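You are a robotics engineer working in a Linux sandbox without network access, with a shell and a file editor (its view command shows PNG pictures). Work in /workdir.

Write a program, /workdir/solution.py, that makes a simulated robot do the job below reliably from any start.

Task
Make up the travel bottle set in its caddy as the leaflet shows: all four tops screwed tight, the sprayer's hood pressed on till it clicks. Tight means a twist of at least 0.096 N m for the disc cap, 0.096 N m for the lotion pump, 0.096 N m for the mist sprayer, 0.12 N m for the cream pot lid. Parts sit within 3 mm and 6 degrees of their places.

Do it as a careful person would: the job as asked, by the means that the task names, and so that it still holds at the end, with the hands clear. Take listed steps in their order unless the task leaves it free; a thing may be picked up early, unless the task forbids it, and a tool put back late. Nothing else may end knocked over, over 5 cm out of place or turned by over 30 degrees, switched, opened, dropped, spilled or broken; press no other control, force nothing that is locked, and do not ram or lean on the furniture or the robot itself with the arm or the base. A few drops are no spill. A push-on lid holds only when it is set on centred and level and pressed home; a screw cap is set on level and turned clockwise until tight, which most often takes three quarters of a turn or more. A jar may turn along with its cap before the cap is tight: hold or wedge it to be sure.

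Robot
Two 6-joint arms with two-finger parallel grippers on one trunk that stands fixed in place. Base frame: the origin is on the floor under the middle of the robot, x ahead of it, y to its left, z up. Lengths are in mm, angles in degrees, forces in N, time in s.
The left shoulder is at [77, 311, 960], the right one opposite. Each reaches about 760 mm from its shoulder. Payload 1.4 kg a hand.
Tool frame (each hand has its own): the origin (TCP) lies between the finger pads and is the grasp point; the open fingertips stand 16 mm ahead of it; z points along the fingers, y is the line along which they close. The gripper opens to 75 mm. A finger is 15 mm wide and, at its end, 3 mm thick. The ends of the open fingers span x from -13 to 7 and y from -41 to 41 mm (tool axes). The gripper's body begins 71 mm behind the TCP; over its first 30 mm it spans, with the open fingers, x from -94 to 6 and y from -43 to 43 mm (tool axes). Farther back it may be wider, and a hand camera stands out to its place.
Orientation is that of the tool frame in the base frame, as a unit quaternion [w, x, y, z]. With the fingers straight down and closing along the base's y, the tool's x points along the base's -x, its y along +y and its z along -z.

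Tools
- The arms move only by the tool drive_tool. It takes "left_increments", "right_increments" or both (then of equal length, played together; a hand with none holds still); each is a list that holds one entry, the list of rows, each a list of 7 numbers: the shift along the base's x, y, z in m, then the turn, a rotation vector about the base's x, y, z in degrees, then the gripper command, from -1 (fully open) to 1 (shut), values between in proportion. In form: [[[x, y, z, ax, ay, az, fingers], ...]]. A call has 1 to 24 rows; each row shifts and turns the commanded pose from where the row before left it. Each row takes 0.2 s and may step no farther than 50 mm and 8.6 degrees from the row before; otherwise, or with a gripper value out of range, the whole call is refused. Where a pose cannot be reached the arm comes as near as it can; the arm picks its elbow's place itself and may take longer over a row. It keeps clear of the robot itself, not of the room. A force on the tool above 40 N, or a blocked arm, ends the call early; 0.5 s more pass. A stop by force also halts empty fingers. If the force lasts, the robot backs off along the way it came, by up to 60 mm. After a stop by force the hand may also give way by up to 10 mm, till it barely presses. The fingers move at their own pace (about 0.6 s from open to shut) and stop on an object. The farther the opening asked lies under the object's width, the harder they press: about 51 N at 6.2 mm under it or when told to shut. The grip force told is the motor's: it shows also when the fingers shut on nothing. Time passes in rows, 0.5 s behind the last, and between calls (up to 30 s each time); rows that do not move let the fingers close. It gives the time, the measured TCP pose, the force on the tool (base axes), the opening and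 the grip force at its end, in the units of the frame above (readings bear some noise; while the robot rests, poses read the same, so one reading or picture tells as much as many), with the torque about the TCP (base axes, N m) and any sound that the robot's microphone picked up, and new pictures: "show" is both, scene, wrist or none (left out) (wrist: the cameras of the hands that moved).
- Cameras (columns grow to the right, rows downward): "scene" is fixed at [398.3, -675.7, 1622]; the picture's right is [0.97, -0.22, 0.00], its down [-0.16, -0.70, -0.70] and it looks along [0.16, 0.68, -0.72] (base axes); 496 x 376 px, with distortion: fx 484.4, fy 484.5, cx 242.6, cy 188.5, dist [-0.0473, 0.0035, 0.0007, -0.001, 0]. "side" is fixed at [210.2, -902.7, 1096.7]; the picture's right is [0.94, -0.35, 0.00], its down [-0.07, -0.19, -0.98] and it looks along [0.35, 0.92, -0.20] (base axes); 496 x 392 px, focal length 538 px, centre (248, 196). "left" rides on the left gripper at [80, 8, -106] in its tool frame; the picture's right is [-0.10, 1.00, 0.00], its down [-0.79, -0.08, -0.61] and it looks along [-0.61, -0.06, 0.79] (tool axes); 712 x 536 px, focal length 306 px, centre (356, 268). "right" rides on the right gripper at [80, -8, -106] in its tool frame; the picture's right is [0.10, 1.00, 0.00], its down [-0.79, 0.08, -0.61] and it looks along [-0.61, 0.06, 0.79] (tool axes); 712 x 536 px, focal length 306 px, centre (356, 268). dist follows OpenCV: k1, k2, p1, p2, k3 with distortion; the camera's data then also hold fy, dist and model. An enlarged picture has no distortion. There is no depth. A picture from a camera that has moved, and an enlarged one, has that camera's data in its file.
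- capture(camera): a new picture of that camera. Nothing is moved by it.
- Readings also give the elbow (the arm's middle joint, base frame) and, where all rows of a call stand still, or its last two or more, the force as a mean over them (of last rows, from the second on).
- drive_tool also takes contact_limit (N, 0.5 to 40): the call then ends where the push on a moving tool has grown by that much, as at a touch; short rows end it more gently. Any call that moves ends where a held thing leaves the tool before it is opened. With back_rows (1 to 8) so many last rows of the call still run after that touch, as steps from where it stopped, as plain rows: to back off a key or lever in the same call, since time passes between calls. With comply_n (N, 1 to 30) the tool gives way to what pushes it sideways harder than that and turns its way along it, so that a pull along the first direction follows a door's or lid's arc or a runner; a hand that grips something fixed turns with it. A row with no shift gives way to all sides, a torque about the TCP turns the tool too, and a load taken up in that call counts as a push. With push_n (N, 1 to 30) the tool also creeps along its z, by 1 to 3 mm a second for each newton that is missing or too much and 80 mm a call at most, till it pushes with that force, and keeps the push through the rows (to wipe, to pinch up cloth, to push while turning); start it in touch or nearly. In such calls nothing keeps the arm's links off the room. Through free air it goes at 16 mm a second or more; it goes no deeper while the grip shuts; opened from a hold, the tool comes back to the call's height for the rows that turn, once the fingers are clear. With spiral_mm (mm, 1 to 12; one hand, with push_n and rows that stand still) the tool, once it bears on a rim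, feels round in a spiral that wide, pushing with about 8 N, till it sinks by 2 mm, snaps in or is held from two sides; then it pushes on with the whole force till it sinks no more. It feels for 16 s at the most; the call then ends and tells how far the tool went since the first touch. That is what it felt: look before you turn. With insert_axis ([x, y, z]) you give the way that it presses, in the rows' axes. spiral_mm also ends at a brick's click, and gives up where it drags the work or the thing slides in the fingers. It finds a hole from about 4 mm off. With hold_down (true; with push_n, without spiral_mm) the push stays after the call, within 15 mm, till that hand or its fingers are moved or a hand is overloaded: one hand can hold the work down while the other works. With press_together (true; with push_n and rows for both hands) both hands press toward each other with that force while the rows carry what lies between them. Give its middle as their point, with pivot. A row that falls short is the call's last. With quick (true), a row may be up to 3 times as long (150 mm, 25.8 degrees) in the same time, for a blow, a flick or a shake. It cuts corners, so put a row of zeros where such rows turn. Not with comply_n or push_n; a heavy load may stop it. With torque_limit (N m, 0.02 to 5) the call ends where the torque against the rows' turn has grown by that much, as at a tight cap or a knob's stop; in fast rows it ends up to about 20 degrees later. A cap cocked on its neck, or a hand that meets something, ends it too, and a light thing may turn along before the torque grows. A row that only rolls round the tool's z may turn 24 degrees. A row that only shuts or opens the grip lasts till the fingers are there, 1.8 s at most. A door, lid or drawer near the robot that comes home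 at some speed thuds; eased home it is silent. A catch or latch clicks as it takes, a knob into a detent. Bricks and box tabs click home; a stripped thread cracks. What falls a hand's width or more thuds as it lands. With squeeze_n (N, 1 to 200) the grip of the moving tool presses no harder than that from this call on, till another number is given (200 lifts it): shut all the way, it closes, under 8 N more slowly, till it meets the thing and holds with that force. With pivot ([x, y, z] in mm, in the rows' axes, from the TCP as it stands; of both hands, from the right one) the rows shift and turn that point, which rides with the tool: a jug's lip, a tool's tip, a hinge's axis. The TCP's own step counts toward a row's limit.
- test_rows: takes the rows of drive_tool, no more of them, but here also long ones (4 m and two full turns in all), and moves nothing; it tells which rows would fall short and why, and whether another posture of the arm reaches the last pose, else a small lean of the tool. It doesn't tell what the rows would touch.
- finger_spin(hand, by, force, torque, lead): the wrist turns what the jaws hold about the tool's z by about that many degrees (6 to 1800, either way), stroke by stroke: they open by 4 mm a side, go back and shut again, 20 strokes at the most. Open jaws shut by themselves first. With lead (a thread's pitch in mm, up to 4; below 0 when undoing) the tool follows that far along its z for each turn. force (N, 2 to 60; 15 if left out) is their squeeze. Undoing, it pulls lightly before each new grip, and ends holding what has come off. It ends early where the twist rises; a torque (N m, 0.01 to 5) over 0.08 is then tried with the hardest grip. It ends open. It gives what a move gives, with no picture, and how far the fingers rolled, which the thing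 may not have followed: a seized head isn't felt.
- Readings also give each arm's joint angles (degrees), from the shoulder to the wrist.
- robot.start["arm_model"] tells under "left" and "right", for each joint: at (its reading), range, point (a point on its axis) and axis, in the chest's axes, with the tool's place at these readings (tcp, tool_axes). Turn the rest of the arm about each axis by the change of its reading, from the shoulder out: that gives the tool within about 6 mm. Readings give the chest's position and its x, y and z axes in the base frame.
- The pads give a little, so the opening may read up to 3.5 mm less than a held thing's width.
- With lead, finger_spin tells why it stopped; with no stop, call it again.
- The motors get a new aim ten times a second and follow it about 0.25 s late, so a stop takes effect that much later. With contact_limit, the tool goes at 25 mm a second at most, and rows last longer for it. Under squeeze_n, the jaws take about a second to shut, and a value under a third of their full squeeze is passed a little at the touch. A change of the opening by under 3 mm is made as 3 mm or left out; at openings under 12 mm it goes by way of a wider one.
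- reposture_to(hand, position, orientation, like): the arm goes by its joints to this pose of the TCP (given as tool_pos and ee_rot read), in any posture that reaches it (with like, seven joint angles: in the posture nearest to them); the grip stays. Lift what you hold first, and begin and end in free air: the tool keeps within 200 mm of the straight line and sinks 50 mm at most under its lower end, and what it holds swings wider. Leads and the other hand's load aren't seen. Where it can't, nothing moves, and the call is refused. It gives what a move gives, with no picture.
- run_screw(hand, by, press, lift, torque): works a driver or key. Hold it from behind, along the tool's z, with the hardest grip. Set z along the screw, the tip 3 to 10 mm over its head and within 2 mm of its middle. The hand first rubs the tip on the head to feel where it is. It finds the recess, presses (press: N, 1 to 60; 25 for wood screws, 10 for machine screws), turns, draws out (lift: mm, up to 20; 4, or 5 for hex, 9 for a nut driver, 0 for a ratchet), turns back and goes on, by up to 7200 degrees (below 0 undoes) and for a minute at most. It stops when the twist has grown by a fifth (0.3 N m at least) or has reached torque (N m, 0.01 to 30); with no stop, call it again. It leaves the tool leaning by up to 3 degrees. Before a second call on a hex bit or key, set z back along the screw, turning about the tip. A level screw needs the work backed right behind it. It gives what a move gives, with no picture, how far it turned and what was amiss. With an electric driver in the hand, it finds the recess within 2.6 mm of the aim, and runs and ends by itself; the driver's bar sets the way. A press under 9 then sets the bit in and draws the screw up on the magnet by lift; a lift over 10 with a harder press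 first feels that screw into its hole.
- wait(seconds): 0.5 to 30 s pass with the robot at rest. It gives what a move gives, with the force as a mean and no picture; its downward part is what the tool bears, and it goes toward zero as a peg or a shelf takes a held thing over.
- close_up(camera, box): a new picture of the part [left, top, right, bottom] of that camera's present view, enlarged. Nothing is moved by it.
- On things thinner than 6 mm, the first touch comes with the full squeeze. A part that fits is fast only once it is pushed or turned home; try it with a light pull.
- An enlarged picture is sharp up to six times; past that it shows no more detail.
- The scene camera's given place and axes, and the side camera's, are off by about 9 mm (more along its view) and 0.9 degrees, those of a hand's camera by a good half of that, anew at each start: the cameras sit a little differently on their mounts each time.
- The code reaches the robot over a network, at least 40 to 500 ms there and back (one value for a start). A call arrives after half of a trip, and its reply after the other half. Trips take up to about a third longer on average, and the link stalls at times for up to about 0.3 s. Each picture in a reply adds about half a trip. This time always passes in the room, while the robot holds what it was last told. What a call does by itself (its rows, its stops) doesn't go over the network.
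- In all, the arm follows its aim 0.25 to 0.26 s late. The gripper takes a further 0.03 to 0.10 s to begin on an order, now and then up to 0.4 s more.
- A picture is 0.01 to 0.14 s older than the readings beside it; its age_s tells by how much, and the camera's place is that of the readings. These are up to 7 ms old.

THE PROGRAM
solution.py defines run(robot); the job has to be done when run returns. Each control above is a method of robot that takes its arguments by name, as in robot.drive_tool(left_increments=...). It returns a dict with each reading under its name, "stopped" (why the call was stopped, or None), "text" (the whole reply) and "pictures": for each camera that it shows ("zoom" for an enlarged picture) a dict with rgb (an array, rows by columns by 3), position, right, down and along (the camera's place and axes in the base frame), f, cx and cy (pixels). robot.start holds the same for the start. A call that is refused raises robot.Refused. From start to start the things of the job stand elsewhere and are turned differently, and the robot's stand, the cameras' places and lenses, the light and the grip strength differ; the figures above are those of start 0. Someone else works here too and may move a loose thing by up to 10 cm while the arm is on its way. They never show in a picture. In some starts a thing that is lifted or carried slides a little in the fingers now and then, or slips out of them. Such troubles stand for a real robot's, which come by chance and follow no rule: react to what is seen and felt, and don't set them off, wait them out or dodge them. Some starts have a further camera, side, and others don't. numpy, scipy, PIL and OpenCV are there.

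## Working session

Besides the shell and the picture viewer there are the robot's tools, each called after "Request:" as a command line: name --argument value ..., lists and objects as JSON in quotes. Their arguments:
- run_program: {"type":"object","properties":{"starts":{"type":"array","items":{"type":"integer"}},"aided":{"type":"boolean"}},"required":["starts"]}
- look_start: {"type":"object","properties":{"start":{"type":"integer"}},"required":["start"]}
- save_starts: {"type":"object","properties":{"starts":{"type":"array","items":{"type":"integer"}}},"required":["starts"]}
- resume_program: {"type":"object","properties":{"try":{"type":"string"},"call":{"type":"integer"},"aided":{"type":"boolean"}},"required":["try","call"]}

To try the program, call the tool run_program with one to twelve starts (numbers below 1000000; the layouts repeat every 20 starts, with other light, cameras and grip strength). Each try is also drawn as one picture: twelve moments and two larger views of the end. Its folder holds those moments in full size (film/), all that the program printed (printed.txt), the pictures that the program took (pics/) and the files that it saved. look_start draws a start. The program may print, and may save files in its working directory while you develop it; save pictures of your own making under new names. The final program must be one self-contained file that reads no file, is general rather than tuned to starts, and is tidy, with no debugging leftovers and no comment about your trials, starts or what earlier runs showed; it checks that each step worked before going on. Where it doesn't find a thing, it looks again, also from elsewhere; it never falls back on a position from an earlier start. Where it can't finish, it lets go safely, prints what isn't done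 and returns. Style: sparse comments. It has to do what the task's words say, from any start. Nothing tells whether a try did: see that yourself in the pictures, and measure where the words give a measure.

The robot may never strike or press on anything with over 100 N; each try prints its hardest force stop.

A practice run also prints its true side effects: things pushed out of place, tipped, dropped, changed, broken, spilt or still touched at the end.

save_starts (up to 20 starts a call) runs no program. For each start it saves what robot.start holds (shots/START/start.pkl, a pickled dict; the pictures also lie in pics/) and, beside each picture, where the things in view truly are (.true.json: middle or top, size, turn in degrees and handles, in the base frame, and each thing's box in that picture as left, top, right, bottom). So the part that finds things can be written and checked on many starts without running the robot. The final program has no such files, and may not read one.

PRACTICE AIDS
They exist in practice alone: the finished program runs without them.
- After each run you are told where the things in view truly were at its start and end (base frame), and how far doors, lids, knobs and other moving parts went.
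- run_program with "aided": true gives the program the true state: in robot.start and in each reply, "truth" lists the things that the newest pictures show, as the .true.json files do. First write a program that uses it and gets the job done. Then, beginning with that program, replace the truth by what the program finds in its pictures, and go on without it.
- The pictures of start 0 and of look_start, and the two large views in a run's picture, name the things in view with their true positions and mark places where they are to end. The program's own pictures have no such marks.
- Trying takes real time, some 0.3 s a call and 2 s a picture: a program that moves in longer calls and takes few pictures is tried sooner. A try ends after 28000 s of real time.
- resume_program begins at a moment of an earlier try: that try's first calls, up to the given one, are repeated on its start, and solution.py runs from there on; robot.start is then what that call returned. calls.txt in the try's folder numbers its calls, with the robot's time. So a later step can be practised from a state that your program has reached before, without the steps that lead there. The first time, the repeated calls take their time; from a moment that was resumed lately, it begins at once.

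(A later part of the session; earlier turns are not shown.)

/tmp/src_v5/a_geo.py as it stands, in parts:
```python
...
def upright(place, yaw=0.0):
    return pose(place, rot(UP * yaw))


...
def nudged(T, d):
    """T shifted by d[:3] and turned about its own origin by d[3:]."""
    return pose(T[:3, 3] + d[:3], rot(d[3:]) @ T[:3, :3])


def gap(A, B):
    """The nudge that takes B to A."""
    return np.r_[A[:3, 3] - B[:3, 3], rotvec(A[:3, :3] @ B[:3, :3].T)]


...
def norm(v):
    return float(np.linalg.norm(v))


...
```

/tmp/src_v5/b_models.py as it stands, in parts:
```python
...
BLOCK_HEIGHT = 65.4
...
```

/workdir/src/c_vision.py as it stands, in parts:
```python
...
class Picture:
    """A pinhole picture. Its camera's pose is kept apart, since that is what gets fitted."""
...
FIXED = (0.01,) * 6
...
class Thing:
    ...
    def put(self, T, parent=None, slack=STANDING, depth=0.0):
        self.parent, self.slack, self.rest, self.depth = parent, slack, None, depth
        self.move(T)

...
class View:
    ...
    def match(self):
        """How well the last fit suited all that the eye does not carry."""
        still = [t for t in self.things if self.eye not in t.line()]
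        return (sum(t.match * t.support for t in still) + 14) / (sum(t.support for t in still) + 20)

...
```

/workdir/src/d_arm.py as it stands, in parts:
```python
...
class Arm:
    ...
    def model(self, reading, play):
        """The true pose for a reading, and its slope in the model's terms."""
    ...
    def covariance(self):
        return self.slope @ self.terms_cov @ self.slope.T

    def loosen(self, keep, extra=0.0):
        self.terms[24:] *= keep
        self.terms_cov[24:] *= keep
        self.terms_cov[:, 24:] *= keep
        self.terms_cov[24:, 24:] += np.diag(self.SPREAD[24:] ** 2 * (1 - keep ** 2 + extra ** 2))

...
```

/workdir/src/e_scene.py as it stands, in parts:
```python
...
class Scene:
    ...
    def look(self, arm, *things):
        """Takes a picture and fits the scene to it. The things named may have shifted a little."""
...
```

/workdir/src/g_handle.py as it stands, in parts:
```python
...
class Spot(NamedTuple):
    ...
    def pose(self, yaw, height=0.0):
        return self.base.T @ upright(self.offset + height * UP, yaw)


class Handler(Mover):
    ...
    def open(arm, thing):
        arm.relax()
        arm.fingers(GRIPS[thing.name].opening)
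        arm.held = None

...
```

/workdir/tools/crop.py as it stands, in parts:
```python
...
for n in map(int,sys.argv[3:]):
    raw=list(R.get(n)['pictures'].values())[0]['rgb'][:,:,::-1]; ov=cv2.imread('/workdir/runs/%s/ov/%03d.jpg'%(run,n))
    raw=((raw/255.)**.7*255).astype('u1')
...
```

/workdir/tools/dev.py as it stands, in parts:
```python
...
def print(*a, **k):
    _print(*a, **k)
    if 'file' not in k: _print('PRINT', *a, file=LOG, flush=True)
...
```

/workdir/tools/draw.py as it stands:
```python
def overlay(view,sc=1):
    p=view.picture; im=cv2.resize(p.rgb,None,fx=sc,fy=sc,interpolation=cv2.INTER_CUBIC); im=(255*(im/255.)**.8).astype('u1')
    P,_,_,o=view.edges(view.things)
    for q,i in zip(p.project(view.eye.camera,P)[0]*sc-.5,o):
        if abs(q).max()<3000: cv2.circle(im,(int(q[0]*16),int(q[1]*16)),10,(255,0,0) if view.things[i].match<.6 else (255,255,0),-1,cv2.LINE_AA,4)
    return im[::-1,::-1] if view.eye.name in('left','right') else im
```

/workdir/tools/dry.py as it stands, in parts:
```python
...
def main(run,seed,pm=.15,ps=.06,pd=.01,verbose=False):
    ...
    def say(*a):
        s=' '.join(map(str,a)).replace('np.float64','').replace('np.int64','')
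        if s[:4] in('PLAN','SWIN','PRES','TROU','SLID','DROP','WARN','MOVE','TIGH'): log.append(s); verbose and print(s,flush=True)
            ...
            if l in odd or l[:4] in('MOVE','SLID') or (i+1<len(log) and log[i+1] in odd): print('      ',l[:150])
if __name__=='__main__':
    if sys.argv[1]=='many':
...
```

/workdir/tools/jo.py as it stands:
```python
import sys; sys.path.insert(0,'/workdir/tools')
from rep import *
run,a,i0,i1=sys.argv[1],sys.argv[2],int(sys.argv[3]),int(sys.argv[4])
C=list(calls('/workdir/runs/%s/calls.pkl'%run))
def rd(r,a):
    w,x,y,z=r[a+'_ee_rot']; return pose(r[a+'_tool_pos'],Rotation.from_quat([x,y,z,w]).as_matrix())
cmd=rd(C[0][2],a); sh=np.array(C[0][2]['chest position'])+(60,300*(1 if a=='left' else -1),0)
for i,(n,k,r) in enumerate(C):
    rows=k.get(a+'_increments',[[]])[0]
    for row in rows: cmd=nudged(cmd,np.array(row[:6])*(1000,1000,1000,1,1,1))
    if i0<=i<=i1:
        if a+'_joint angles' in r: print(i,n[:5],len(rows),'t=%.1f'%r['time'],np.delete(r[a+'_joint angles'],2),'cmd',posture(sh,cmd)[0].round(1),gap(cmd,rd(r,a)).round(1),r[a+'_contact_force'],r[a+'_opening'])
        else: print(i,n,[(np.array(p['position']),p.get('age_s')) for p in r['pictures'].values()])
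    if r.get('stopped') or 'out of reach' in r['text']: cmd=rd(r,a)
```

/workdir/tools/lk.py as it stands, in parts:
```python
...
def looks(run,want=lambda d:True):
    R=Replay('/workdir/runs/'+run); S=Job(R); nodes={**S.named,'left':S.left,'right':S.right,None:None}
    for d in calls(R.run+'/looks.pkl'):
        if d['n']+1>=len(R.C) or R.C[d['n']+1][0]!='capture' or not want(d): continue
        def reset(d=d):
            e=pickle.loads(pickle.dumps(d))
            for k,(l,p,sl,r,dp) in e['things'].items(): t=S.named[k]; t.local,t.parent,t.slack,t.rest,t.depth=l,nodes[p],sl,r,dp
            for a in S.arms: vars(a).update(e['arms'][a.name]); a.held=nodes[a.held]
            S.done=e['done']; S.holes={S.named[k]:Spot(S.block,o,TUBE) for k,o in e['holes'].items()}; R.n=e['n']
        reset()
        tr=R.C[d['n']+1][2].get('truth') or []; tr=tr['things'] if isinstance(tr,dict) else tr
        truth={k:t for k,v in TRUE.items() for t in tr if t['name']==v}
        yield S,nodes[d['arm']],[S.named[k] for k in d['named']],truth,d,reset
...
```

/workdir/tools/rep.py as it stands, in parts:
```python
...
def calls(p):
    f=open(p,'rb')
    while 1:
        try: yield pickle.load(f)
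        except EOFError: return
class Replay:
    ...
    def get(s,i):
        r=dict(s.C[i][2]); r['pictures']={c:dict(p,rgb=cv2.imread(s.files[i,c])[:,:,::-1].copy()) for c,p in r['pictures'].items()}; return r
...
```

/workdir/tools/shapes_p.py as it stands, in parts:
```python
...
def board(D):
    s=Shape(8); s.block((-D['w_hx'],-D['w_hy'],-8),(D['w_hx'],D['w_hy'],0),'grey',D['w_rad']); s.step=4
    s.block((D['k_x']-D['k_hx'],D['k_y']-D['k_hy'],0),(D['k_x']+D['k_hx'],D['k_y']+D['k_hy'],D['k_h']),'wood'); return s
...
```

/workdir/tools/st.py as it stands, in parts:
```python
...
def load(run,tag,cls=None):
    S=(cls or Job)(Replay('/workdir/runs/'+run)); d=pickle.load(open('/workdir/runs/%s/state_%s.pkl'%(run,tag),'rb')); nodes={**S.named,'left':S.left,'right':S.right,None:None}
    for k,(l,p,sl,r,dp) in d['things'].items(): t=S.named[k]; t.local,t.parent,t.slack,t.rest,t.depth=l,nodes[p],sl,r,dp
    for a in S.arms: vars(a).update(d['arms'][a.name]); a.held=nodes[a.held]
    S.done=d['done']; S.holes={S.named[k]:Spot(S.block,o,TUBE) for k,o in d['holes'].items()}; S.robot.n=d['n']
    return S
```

```bash
cd /workdir && awk '/^#1160 |^#116[1-9] |^#117/{p=1} p' runs/023_start6/log.txt | grep -v "caddy est\|blue est\|sprayer est" | sed 's/np.float64//g; s/np.int64//g' | cut -c1-200 | head -30; python tools/jo.py 023_start6 left 1183 1207 | cut -c1-170
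```

```text
#1162 t=2018 look left innov [ 0.05  0.22  0.02  0.03 -0.01  0.07] all 0.90 board:1.00/36 caddy:0.94/349[-1.7 -0.9 -0.  -0.   0.  -0.4] hood:0.53/91[-0.2 -1.4 -0.4  1.5  0.2 -1.2] 1.1s
      hood est-true [ 64.6  27.  100.1] lean 0.2/90 yaw 8/-73.0 [744.0, 778.0]
   hood [-0.06 -0.05 17.81] 0.20680692333395975
      sink -7.5 aim -7.3 [-1.64  1.49  0.    0.46  0.63  0.09] 0
      sink -7.5 aim -11.3 [-1.88  1.25  0.    0.4   0.63 -0.03] 0
      sink -8.0 aim -15.3 [-0.2   0.54  0.    0.17  0.16  0.03] 0
      sink -8.7 aim -8.0 [-5.94  2.24  0.    0.6   1.59 -0.15] 2
      sink -10.3 aim -8.7 [-4.49  2.02  0.    0.62  1.48  0.06] 3.5
   press 17 [-4.3   2.15  0.72  0.61  0.97 -0.11] 
#1178 t=2044 look left innov [-0.53  0.04  0.13 -0.    0.04 -0.01] all 0.91 board:1.00/35 caddy:0.95/289[ 0.1 -0.2 -0.   0.   0.   0.1] hood:0.64/96[ 0.1 -0.8 -0.1  0.2  0.1  0. ] 1.2s
      hood est-true [ 64.7  26.2 100. ] lean 0.4/90 yaw 8/-73.0 [744.0, 778.0]
   hood [ 0.07  0.07 17.7 ] 0.4200747033953185
      sink -7.4 aim -6.4 [-3.61  1.77  0.    0.53  0.76 -0.16] 0
      sink -9.2 aim -10.4 [-3.74  2.67  0.    0.66  1.14 -0.03] 0
  #1188 drive_tool stopped: stopped in row 8 (left hand): the force on the tool passed its limit at 40 N (the readings are from after the stop); the commanded pose is now the measured one {'stopped in
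   press 20 [-22.97  10.97 -44.57   3.58   8.5   -0.02] 
#1191 t=2065 look left innov [-0.24  0.12 -0.13  0.02  0.03  0.  ] all 0.87 board:1.00/34 caddy:0.88/17[ 0.1 -0.2 -0.   0.   0.   0. ] disc:0.58/12 hood:0.48/102[-0.3 -0.2  0.8 -0.3  0.   0.4] 1.2s
      hood est-true [ 64.4  26.1 100.7] lean 0.1/90 yaw 9/-73.0 [744.0, 778.0]
   hood [ 0.   0.  18.4] 0.11992557930391208
      sink 56.9 aim 27.7 [ 4.82 -2.24  0.   -1.3  -3.13 -0.17] 0
      sink 61.3 aim 56.9 [-3.96  2.2   0.    0.46  0.79  0.13] 2
      sink 56.8 aim 61.3 [-8.01  3.07  0.    0.82  2.17 -0.02] 3.5
      sink 81.8 aim 52.8 [ 3.69 -1.3   0.   -1.07 -2.93 -0.03] 0
      sink 109.5 aim 81.8 [ 0.5  -0.45  0.   -1.13 -2.72 -0.01] 2
  #1203 drive_tool stopped: None {'left hand out of reach, approached as far as the arm can': 'row 1 (row 1: the arm is stretched; short by 15.0 mm and 2.0 degrees)'}
TROUBLE ['hood'] the left arm was stopped on its way down
PRINT Stopped: the left arm was stopped on its way down.
  #1204 drive_tool stopped: stopped in row 2 (left hand): the force on the tool passed its limit at 40 N (the readings are from after the stop); the commanded pose is now the measured one {'stopped in
PRINT Not done: hood, lid.
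1183 drive 3 t=2052.2 [21.6 53.6 53.5 28.3 91.6  2.2] cmd [-21.5  52.5  53.1  25.6   1.6  -2.3] [10.6 -3.6 21.8 -1.7 -4.   0. ] [-1.4, 0.9, -0.2] 0.0
1184 drive 4 t=2053.7 [21.4 53.4 53.5 28.3 91.6  2.2] cmd [-21.4  51.5  53.1  25.6   1.6  -2.3] [10.6 -3.9 29.1 -1.9 -4.7  0. ] [2.2, -0.3, 0.5] 0.0
1185 drive 3 t=2055.1 [21.3 53.2 55.6 24.8 91.6  2.2] cmd [-21.3  51.9  55.1  23.4   1.6  -2.3] [ 6.6 -2.4 21.5 -1.2 -3.   0.1] [2.9, -0.4, 1.5] 0.0
1186 drive 3 t=2056.5 [21.2 53.5 55.3 25.2 91.5  2.3] cmd [-21.2  52.8  55.8  22.6   1.6  -2.3] [ 6.5 -2.  10.6 -1.  -2.6  0. ] [-3.3, 1.1, 1.0] 0.0
1187 drive 3 t=2057.8 [21.1 53.6 55.  27.  91.5  2.2] cmd [-21.1  52.8  54.9  24.8   1.7  -2.1] [ 7.6 -1.6 14.  -0.9 -2.9  0.1] [-1.3, 0.4, 0.2] 0.0
1188 drive 20 t=2060.1 [21.3 57.7 54.4 29.9 91.6  2.3] cmd [-21.4  52.6  55.7  22.7   1.6  -2.3] [ 24.8 -10.5  61.2  -4.  -10.3  -0. ] [-1.4, 0.7, -0.1] 0.0
1189 drive 12 t=2063.3 [21.6 51.1 50.5 27.9 91.8  2.4] cmd [-21.6  51.4  51.1  27.8   1.7  -2.3] [-2.1 -0.  -6.3  0.2  0.5 -0.2] [-0.4, -0.2, -1.1] 0.0
1190 drive 4 t=2064.9 [21.4 51.4 50.2 28.2 91.7  2.6] cmd [-21.5  52.3  51.2  28.    1.6  -2.3] [ -3.6   0.3 -16.1   0.7   1.6  -0.4] [0.8, 0.2, 0.1] 0.0
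1191 capture [(array([528.5, 120. , 953.9]), 0.043)]
1192 drive 6 t=2067.9 [21.5 51.2 52.8 25.7 91.5  2.5] cmd [-21.5  52.3  53.1  25.7   1.6  -2.3] [ -2.6   1.3 -15.7   0.7   1.4  -0.2] [-0.4, 1.3, -0.6] 0.0
1193 drive 5 t=2069.6 [21.5 51.2 53.1 25.4 91.5  2.3] cmd [-21.5  52.3  53.1  26.    1.6  -2.3] [ -3.3   0.8 -14.3   0.7   1.6  -0.1] [-0.6, 0.0, -0.5] 0.0
1194 drive 5 t=2071.4 [21.5 51.  53.1 25.4 91.5  2.4] cmd [-21.5  52.3  53.2  26.    1.6  -2.3] [ -3.5   1.5 -16.5   0.7   2.    0. ] [0.3, -0.9, 0.0] 0.0
1195 drive 5 t=2073.2 [21.5 50.9 52.7 25.7 91.4  2.4] cmd [-21.6  52.3  53.1  26.    1.6  -2.3] [ -3.7   1.1 -18.7   0.8   1.8   0. ] [-1.1, 0.0, 0.4] 0.0
1196 drive 5 t=2074.9 [21.5 51.  52.8 25.4 91.4  2.4] cmd [-21.6  52.3  53.2  26.    1.6  -2.3] [ -4.3   1.2 -18.4   1.    2.   -0. ] [-0.1, -0.7, -0.2] 0.0
1197 drive 5 t=2076.7 [21.5 51.1 52.5 26.  91.4  2.4] cmd [-21.6  52.3  53.2  26.    1.8  -2.3] [ -3.5   1.  -18.2   0.9   1.7   0.2] [-1.8, 0.4, -0.5] 0.0
1198 drive 3 t=2078.0 [21.4 51.2 46.8 31.4 91.4  2.4] cmd [-21.6  52.3  47.7  31.4   2.   -2.3] [ -3.1   1.5 -19.3   1.2   1.8   0.3] [-2.9, 1.7, -0.8] 0.0
1199 drive 3 t=2079.4 [21.4 54.4 37.6 41.7 91.7  2.5] cmd [-21.5  54.7  38.8  41.    1.9  -2.3] [ -1.9   0.5 -10.4   0.6   0.7  -0.1] [-4.5, 2.5, -2.3] 0.0
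1200 drive 3 t=2080.8 [21.4 55.  36.7 43.5 91.4  2.5] cmd [-21.5  55.9  37.3  43.4   1.6  -2.3] [ -2.6   0.7 -13.    0.8   1.3  -0.2] [-0.2, 1.0, -0.2] 0.0
1201 drive 3 t=2082.1 [21.5 52.7 37.9 39.  91.6  2.4] cmd [-21.5  52.5  39.9  37.8   1.7  -2.3] [-1.7  0.9 -8.7  0.4  0.6  0. ] [0.0, 0.6, -1.0] 0.0
1202 drive 3 t=2083.6 [21.6 57.  23.3 49.5 91.6  2.6] cmd [-21.6  60.1  22.5  51.9   1.6  -2.3] [ -5.3   2.3 -34.5   2.    4.3  -0.1] [0.1, -1.5, 0.2] 0.0
1203 drive 3 t=2084.5 [21.5 60.1 26.5 52.5 91.6  2.6] cmd [-21.6  62.5  13.8  60.5   1.6  -2.3] [ 5.  -2.2 41.6 -0.6 -2.1 -0.3] [-17.9, 7.3, -8.5] 0.0
1204 drive 3 t=2085.6 [21.6 63.1 28.2 56.4 91.5  2.6] cmd [-21.5  59.3  25.2  52.6   1.9  -2.3] [21.4 -6.5 64.3 -3.5 -9.9 -0. ] [-0.7, 0.3, -1.3] 0.0
1205 drive 3 t=2087.0 [21.7 52.2 45.6 47.4 91.9  2.6] cmd [-21.8  51.   47.6  46.6   2.   -2.5] [-3.6  1.1  1.2  0.1 -0.1 -0.1] [6.4, -2.2, 0.7] 0.0
1206 drive 22 t=2092.3 [-15.7 -44.6 150.5   5.4  77.2  -7.2] cmd [ 16.8 -44.1 152.    5.7 -13.2   8.2] [ -5.3   4.2 -15.5   0.2   2.2   0.4] [0.5, -0.2, -0.4] 0.0
1207 drive 0 t=2093.6 [-15.7 -44.6 150.5   5.4  77.2  -7.2] cmd [ 16.8 -44.1 152.    5.7 -13.2   8.2] [ -5.3   4.2 -15.5   0.2   2.2   0.4] [0.7, -0.2, 0.0] 0.0
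```

```bash
cd /workdir && python tools/jo.py 023_start18 right 612 621 | cut -c1-170;  python tools/jo.py 023_start18 right 658 663 | cut -c1-170; cat > tools/offs.py <<'E'
import sys; sys.path.insert(0,'/workdir/tools')
from rep import *
def rd(r,a):
    w,x,y,z=r[a+'_ee_rot']; return pose(r[a+'_tool_pos'],Rotation.from_quat([x,y,z,w]).as_matrix())
out=[]
for run in sorted(sum([glob.glob('/workdir/runs/%s_start*'%k) for k in sys.argv[1:]],[])):
    C=list(calls(run+'/calls.pkl')); cmd={a:rd(C[0][2],a) for a in('left','right')}
    for i,(n,k,r) in enumerate(C):
        for a in cmd:
            rows=k.get(a+'_increments',[[]])[0]
            for row in rows: cmd[a]=nudged(cmd[a],np.array(row[:6])*(1000,1000,1000,1,1,1))
            if rows: d=gap(cmd[a],rd(r,a)); out.append((norm(d[:3]),norm(d[3:]),run[-11:],i,bool(r['stopped']),np.round(r[a+'_contact_force'],1)))
        if r.get('stopped') or 'out of reach' in r['text']: break
for o in sorted(out,key=lambda o:-o[0])[:10]+sorted(out,key=lambda o:-o[1])[:6]: print('%.1f %.1f'%o[:2],*o[2:])
E
python tools/offs.py 021 022 023
```

```text
612 drive 6 t=1196.6 [ 26.5  71.2  47.6 -13.1  67.9  -6.2] cmd [26.4 72.8 48.1 -9.5 21.5 -6.4] [ -8.7  -7.3 -35.3  -2.8   4.7  -0.6] [-0.6, -0.9, 3.2] 25.2
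613 drive 6 t=1198.9 [ 26.5  71.2  47.8 -13.1  67.9  -6.3] cmd [26.5 72.8 48.1 -9.5 21.5 -6.4] [ -8.9  -6.2 -34.8  -2.6   4.7  -0.6] [-5.0, -2.3, 2.2] 25.2
614 drive 6 t=1201.1 [ 26.6  71.4  47.2 -12.6  68.   -6.2] cmd [26.7 72.8 48.1 -9.5 21.5 -6.3] [-10.   -5.5 -35.5  -2.7   4.7  -0.4] [-0.4, -1.1, 1.8] 25.2
615 drive 3 t=1202.7 [26.7 69.5 47.5 -7.7 68.2 -6.2] cmd [26.9 68.8 47.6 -6.  21.4 -6.4] [-3.1 -0.6  0.8 -0.6  0.9 -0.1] [0.6, 1.1, 0.6] 25.2
616 drive 3 t=1204.3 [26.8 69.5 47.3 -7.2 68.5 -6.4] cmd [27.  69.3 47.9 -2.9 21.2 -6.4] [-10.8  -3.8 -17.3  -2.2   4.    0.1] [0.4, 0.8, 0.9] 25.2
617 drive 3 t=1205.9 [26.7 69.1 47.5 -6.1 68.5 -6.4] cmd [27.  70.1 48.4 -1.2 21.5 -6.4] [-16.2  -5.2 -35.3  -3.    6.1   0.1] [0.6, -0.2, 2.4] 25.2
618 drive 3 t=1207.9 [26.8 69.2 47.1 -7.1 68.5 -6.4] cmd [27.  70.9 48.9  0.4 21.4 -6.2] [-25.9 -10.9 -59.5  -4.9  10.    0. ] [2.1, 2.5, 0.2] 25.2
619 drive 0 t=1209.5 [26.8 69.2 47.1 -6.8 68.5 -6.3] cmd [26.8 69.3 46.7 -6.9 21.4 -6.4] [ 0.8  0.5  1.6  0.1 -0.3  0. ] [2.5, 0.7, -0.1] 25.2
620 drive 3 t=1211.2 [26.7 69.  47.8 -6.8 68.5 -6.3] cmd [26.8 69.  47.3 -7.4 21.5 -6.4] [ 2.2  1.4  5.6  0.5 -1.1  0. ] [1.1, 0.0, 0.5] 25.2
621 drive 6 t=1213.5 [26.9 65.9 47.2 -1.4 68.6 -6.3] cmd [26.9 65.8 46.1 -2.5 21.4 -6.3] [ 4.3  2.8 13.4  1.  -2.1  0. ] [1.5, 0.0, 0.1] 25.2
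658 drive 3 t=1296.0 [ 28.6  71.1  55.3 -15.8  78.4  -3.3] cmd [ 28.4  72.3  54.4 -17.3  11.6  -3.3] [ 4.3 -0.9 -3.2  0.5 -0.9 -0.2] [-7.3, -4.0, 2.4] 25.0
659 drive 3 t=1297.6 [ 28.5  70.9  55.1 -15.1  78.3  -3.2] cmd [ 28.4  71.7  55.2 -14.1  11.5  -3.3] [ -3.3  -4.3 -13.6  -1.2   1.6  -0.2] [1.3, 0.7, 1.5] 25.0
660 drive 3 t=1299.2 [ 28.4  70.9  55.2 -15.   78.2  -3.4] cmd [ 28.4  72.3  55.8 -12.3  11.4  -3.6] [-10.   -7.8 -31.1  -2.5   4.   -0.2] [-1.5, 0.0, 2.3] 25.0
661 drive 3 t=1301.3 [ 28.5  71.   55.  -15.7  78.2  -3.1] cmd [ 28.4  73.6  56.2 -10.6  11.3  -3.5] [-20.1 -14.8 -56.7  -4.7   7.4  -0.5] [0.6, 0.6, 0.0] 25.0
662 drive 0 t=1302.8 [ 28.5  71.   55.  -15.6  78.2  -3.1] cmd [ 28.5  71.2  54.7 -15.6  11.9  -3.1] [ 0.1  0.1  0.4  0.1 -0.1  0. ] [2.8, 0.2, -0.3] 25.0
663 drive 3 t=1304.4 [ 28.5  71.2  54.9 -15.8  78.1  -3.3] cmd [ 28.5  71.4  54.2 -17.2  11.8  -3.3] [ 3.9  2.1  7.2  0.8 -1.6  0. ] [-0.8, 0.1, 0.6] 25.0
379.9 31.9 /021_start6 673 False [-0.4  1.5  0.4]
353.3 73.3 /021_start8 859 False [-0.9 -0.7  1.8]
142.3 10.1 /021_start0 181 True [-0.2 -0.5 -0.1]
73.5 10.1 /022_start9 479 False [-2.4 -1.9  5.8]
72.1 10.4 022_start10 364 False [-0.3 -0.4  5.8]
67.8 9.8 /022_start7 613 False [-0.5 -0.3  6.4]
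67.8 9.8 023_start14 598 False [-2.3  0.1  5.2]
67.6 9.9 /023_start2 660 False [1.6 1.1 5.6]
67.3 9.7 /023_start6 608 False [-1.6 -0.6  6.2]
66.4 9.6 /023_start3 624 False [-2.6 -1.6  6.4]
353.3 73.3 /021_start8 859 False [-0.9 -0.7  1.8]
379.9 31.9 /021_start6 673 False [-0.4  1.5  0.4]
65.8 11.1 023_start18 618 True [2.1 2.5 0.2]
72.1 10.4 022_start10 364 False [-0.3 -0.4  5.8]
73.5 10.1 /022_start9 479 False [-2.4 -1.9  5.8]
142.3 10.1 /021_start0 181 True [-0.2 -0.5 -0.1]
```

```bash
cd /workdir && cat > tools/cal.py <<'E'
"""replays the first six looks; error against a fit with the true layout"""
import sys; sys.path.insert(0,'/workdir/tools')
from lk import *
LAY=dict(green=(500,235),orange=(500,160),blue=(500,85),pot=(500,5),disc=(490,-75),lid=(480,-160),hood=(555,-185),caddy=(655,110),block=(660,-147.5))
def truth(S):
    for k,p in LAY.items(): S.named[k].put(S.board.T@upright((p[0]-575,p[1]-25,0)),None,FIXED)
    for k,y in (('pump',-110),('sprayer',-185)): S.named[k].put(S.board.T@upright((85,y-25,BLOCK_HEIGHT)),S.block,FIXED)
def six(run):
    R=Replay('/workdir/runs/'+run); D=[]
    for d in calls(R.run+'/looks.pkl'):
        D.append(d)
        if len(D)==6: break
    S=next(looks(run))[0]
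    return S,[(d['arm'],d['arms'][d['arm']]['reading'],d['arms'][d['arm']]['play'],R.get(d['n']+1)['pictures'][d['arm']]) for d in D]
def shoot(S,shot):
    name,reading,play,pic=shot; arm=getattr(S,name); d=gap(reading,arm.reading)
    arm.loosen(np.exp(-(norm(d[:3])+3*norm(d[3:]))/120)); arm.reading,arm.play=reading,play; arm.T,arm.slope=arm.model(reading,play)
    arm.picture=lambda pause=0:Picture(pic)
    return arm,S.look(arm)
def ref(run):
    f='/tmp/ref_%s.pkl'%run
    if not os.path.exists(f):
        S,shots=six(run); truth(S); out=[]
        for s in shots: arm,v=shoot(S,s); out.append((arm.T,v.match()))
        pickle.dump(out,open(f,'wb'))
    return pickle.load(open(f,'rb'))
if __name__=='__main__':
    for run in sys.argv[1:]:
        run=os.path.basename(run); r=ref(run); S,shots=six(run); s=run[-11:]
        for shot,(T,m) in zip(shots,r):
            arm,v=shoot(S,shot); d=gap(arm.T,T); sd=np.sqrt(np.diag(arm.covariance())[:3].sum())
            s+=' | %s %4.1f(%.1f) %.2f/%.2f'%(arm.name[0],norm(d[:3]),sd,v.match(),m)
        print(s,flush=True)
E
(python tools/cal.py runs/021_start{0,6} runs/022_start{3,13,8,4} > /tmp/c1.txt 2>&1 & python tools/cal.py runs/023_start{18,0,17,19,3,6} > /tmp/c2.txt 2>&1; wait); cat /tmp/c1.txt /tmp/c2.txt
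```

```text
021_start0 | r  5.1(1.5) 0.80/0.79 | r  1.8(1.1) 0.82/0.82 | r  1.9(1.5) 0.64/0.82 | l  0.8(1.8) 0.89/0.86 | l  0.8(1.1) 0.86/0.87 | l  0.7(1.5) 0.68/0.86
021_start6 | r  5.3(1.4) 0.95/0.85 | r  4.2(1.2) 0.81/0.85 | r  4.9(1.2) 0.66/0.85 | l  1.2(1.6) 0.91/0.91 | l  0.5(1.0) 0.86/0.90 | l  1.7(1.6) 0.75/0.90
022_start3 | l  1.0(1.7) 0.86/0.84 | l  0.6(1.0) 0.85/0.87 | l  0.4(1.6) 0.67/0.83 | r  4.3(1.3) 0.91/0.87 | r  2.5(1.1) 0.81/0.90 | r  4.1(1.6) 0.66/0.90
022_start13 | l  0.5(1.6) 0.92/0.87 | l  0.6(1.0) 0.87/0.87 | l  0.1(1.5) 0.68/0.85 | r  5.1(1.4) 0.87/0.80 | r  4.7(1.1) 0.80/0.80 | r  4.4(1.6) 0.66/0.84
022_start8 | l  2.1(1.7) 0.88/0.88 | l  0.6(0.9) 0.88/0.90 | l  1.7(1.6) 0.75/0.90 | r 12.6(1.5) 0.89/0.87 | r 11.0(1.2) 0.79/0.88 | r  7.0(1.7) 0.65/0.89
022_start4 | r  3.5(1.4) 0.93/0.83 | r  2.1(1.1) 0.82/0.85 | r  1.9(1.5) 0.69/0.86 | l  0.5(1.4) 0.91/0.88 | l  0.4(1.0) 0.87/0.90 | l  0.5(1.6) 0.69/0.90
023_start18 | r 13.9(1.5) 0.85/0.85 | r 13.1(1.2) 0.67/0.85 | r 12.4(1.6) 0.61/0.90 | l  1.3(1.4) 0.92/0.89 | l  0.6(1.0) 0.89/0.90 | l  1.6(1.4) 0.73/0.89
023_start0 | r  4.7(1.4) 0.79/0.81 | r  1.8(1.1) 0.86/0.83 | r  1.5(1.5) 0.73/0.83 | l  0.5(1.8) 0.87/0.87 | l  0.7(1.1) 0.86/0.88 | l  0.6(1.5) 0.69/0.86
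023_start17 | l  1.5(1.7) 0.91/0.84 | l  0.3(1.0) 0.85/0.84 | l  1.4(1.5) 0.66/0.81 | r  5.0(1.3) 0.93/0.87 | r  2.6(1.0) 0.88/0.89 | r  2.8(1.5) 0.73/0.91
023_start19 | r  3.1(1.5) 0.87/0.86 | r  1.4(1.2) 0.80/0.89 | r  1.4(1.5) 0.72/0.89 | l  0.5(1.6) 0.88/0.89 | l  0.4(1.0) 0.86/0.91 | l  0.8(1.5) 0.74/0.88
023_start3 | l  1.7(1.6) 0.90/0.83 | l  0.5(1.0) 0.84/0.86 | l  0.1(1.6) 0.72/0.84 | r  2.4(1.3) 0.90/0.87 | r  2.0(1.1) 0.82/0.90 | r  1.6(1.5) 0.70/0.90
023_start6 | l  0.9(1.6) 0.89/0.91 | l  0.5(1.0) 0.90/0.90 | l  1.2(1.6) 0.73/0.88 | r  3.9(1.4) 0.95/0.84 | r  5.4(1.0) 0.89/0.83 | r  3.2(1.5) 0.73/0.86
```

```bash
cd /workdir && wc -l src/*.py && ls tools runs | head -150
```

```text
  239 src/a_geo.py
  157 src/b_models.py
  413 src/c_vision.py
  213 src/d_arm.py
  150 src/e_scene.py
  175 src/f_motion.py
  348 src/g_handle.py
  239 src/h_job.py
 1934 total
runs:
002_start0
003_start1
004_start0
005_start1
006_start0
006_start1
006_start15
006_start16
006_start2
006_start5
006_start8
006_start9
007_start2
008_start0
008_start1
009_start0
009_start1
009_start2
017_start7
018_start7
019_start7
020_start7
021_start0
021_start1
021_start2
021_start5
021_start6
021_start8
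022_start1
022_start10
022_start11
022_start12
022_start13
022_start2
022_start3
022_start4
022_start6
022_start7
022_start8
022_start9
023_start0
023_start14
023_start15
023_start16
023_start17
023_start18
023_start19
023_start2
023_start3
023_start6

tools:
D.pkl
base0.py
bench.py
boot.py
build.sh
cal.py
cmd.py
cols.pkl
cols.py
crop.py
dev.py
dims.pkl
dims.py
dims2.pkl
dims2.py
draw.py
dry.py
dump.py
elb.py
errm.py
fik.py
fing.pkl
fing0.py
fing1.py
fit0.py
fit6.py
fit6_0.pkl
fit6_1.pkl
fit6_15.pkl
fit6_16.pkl
fit6_2.pkl
fit6_5.pkl
fit6_8.pkl
fit6_9.pkl
full.py
jo.py
kin.py
lag.py
lag2.py
lag3.py
lagd.py
lk.py
mem.py
mkframes.py
mont.py
mounts.pkl
offs.py
passive.py
rep.py
shapes_p.py
showdims.py
slid.py
sm.sh
st.py
sub.py
t_boot.py
x1.py
x10.py
x2.py
x3.py
x4.py
x5.py
x6.py
x7.py
x8.py
x9.py
yaws.py
```

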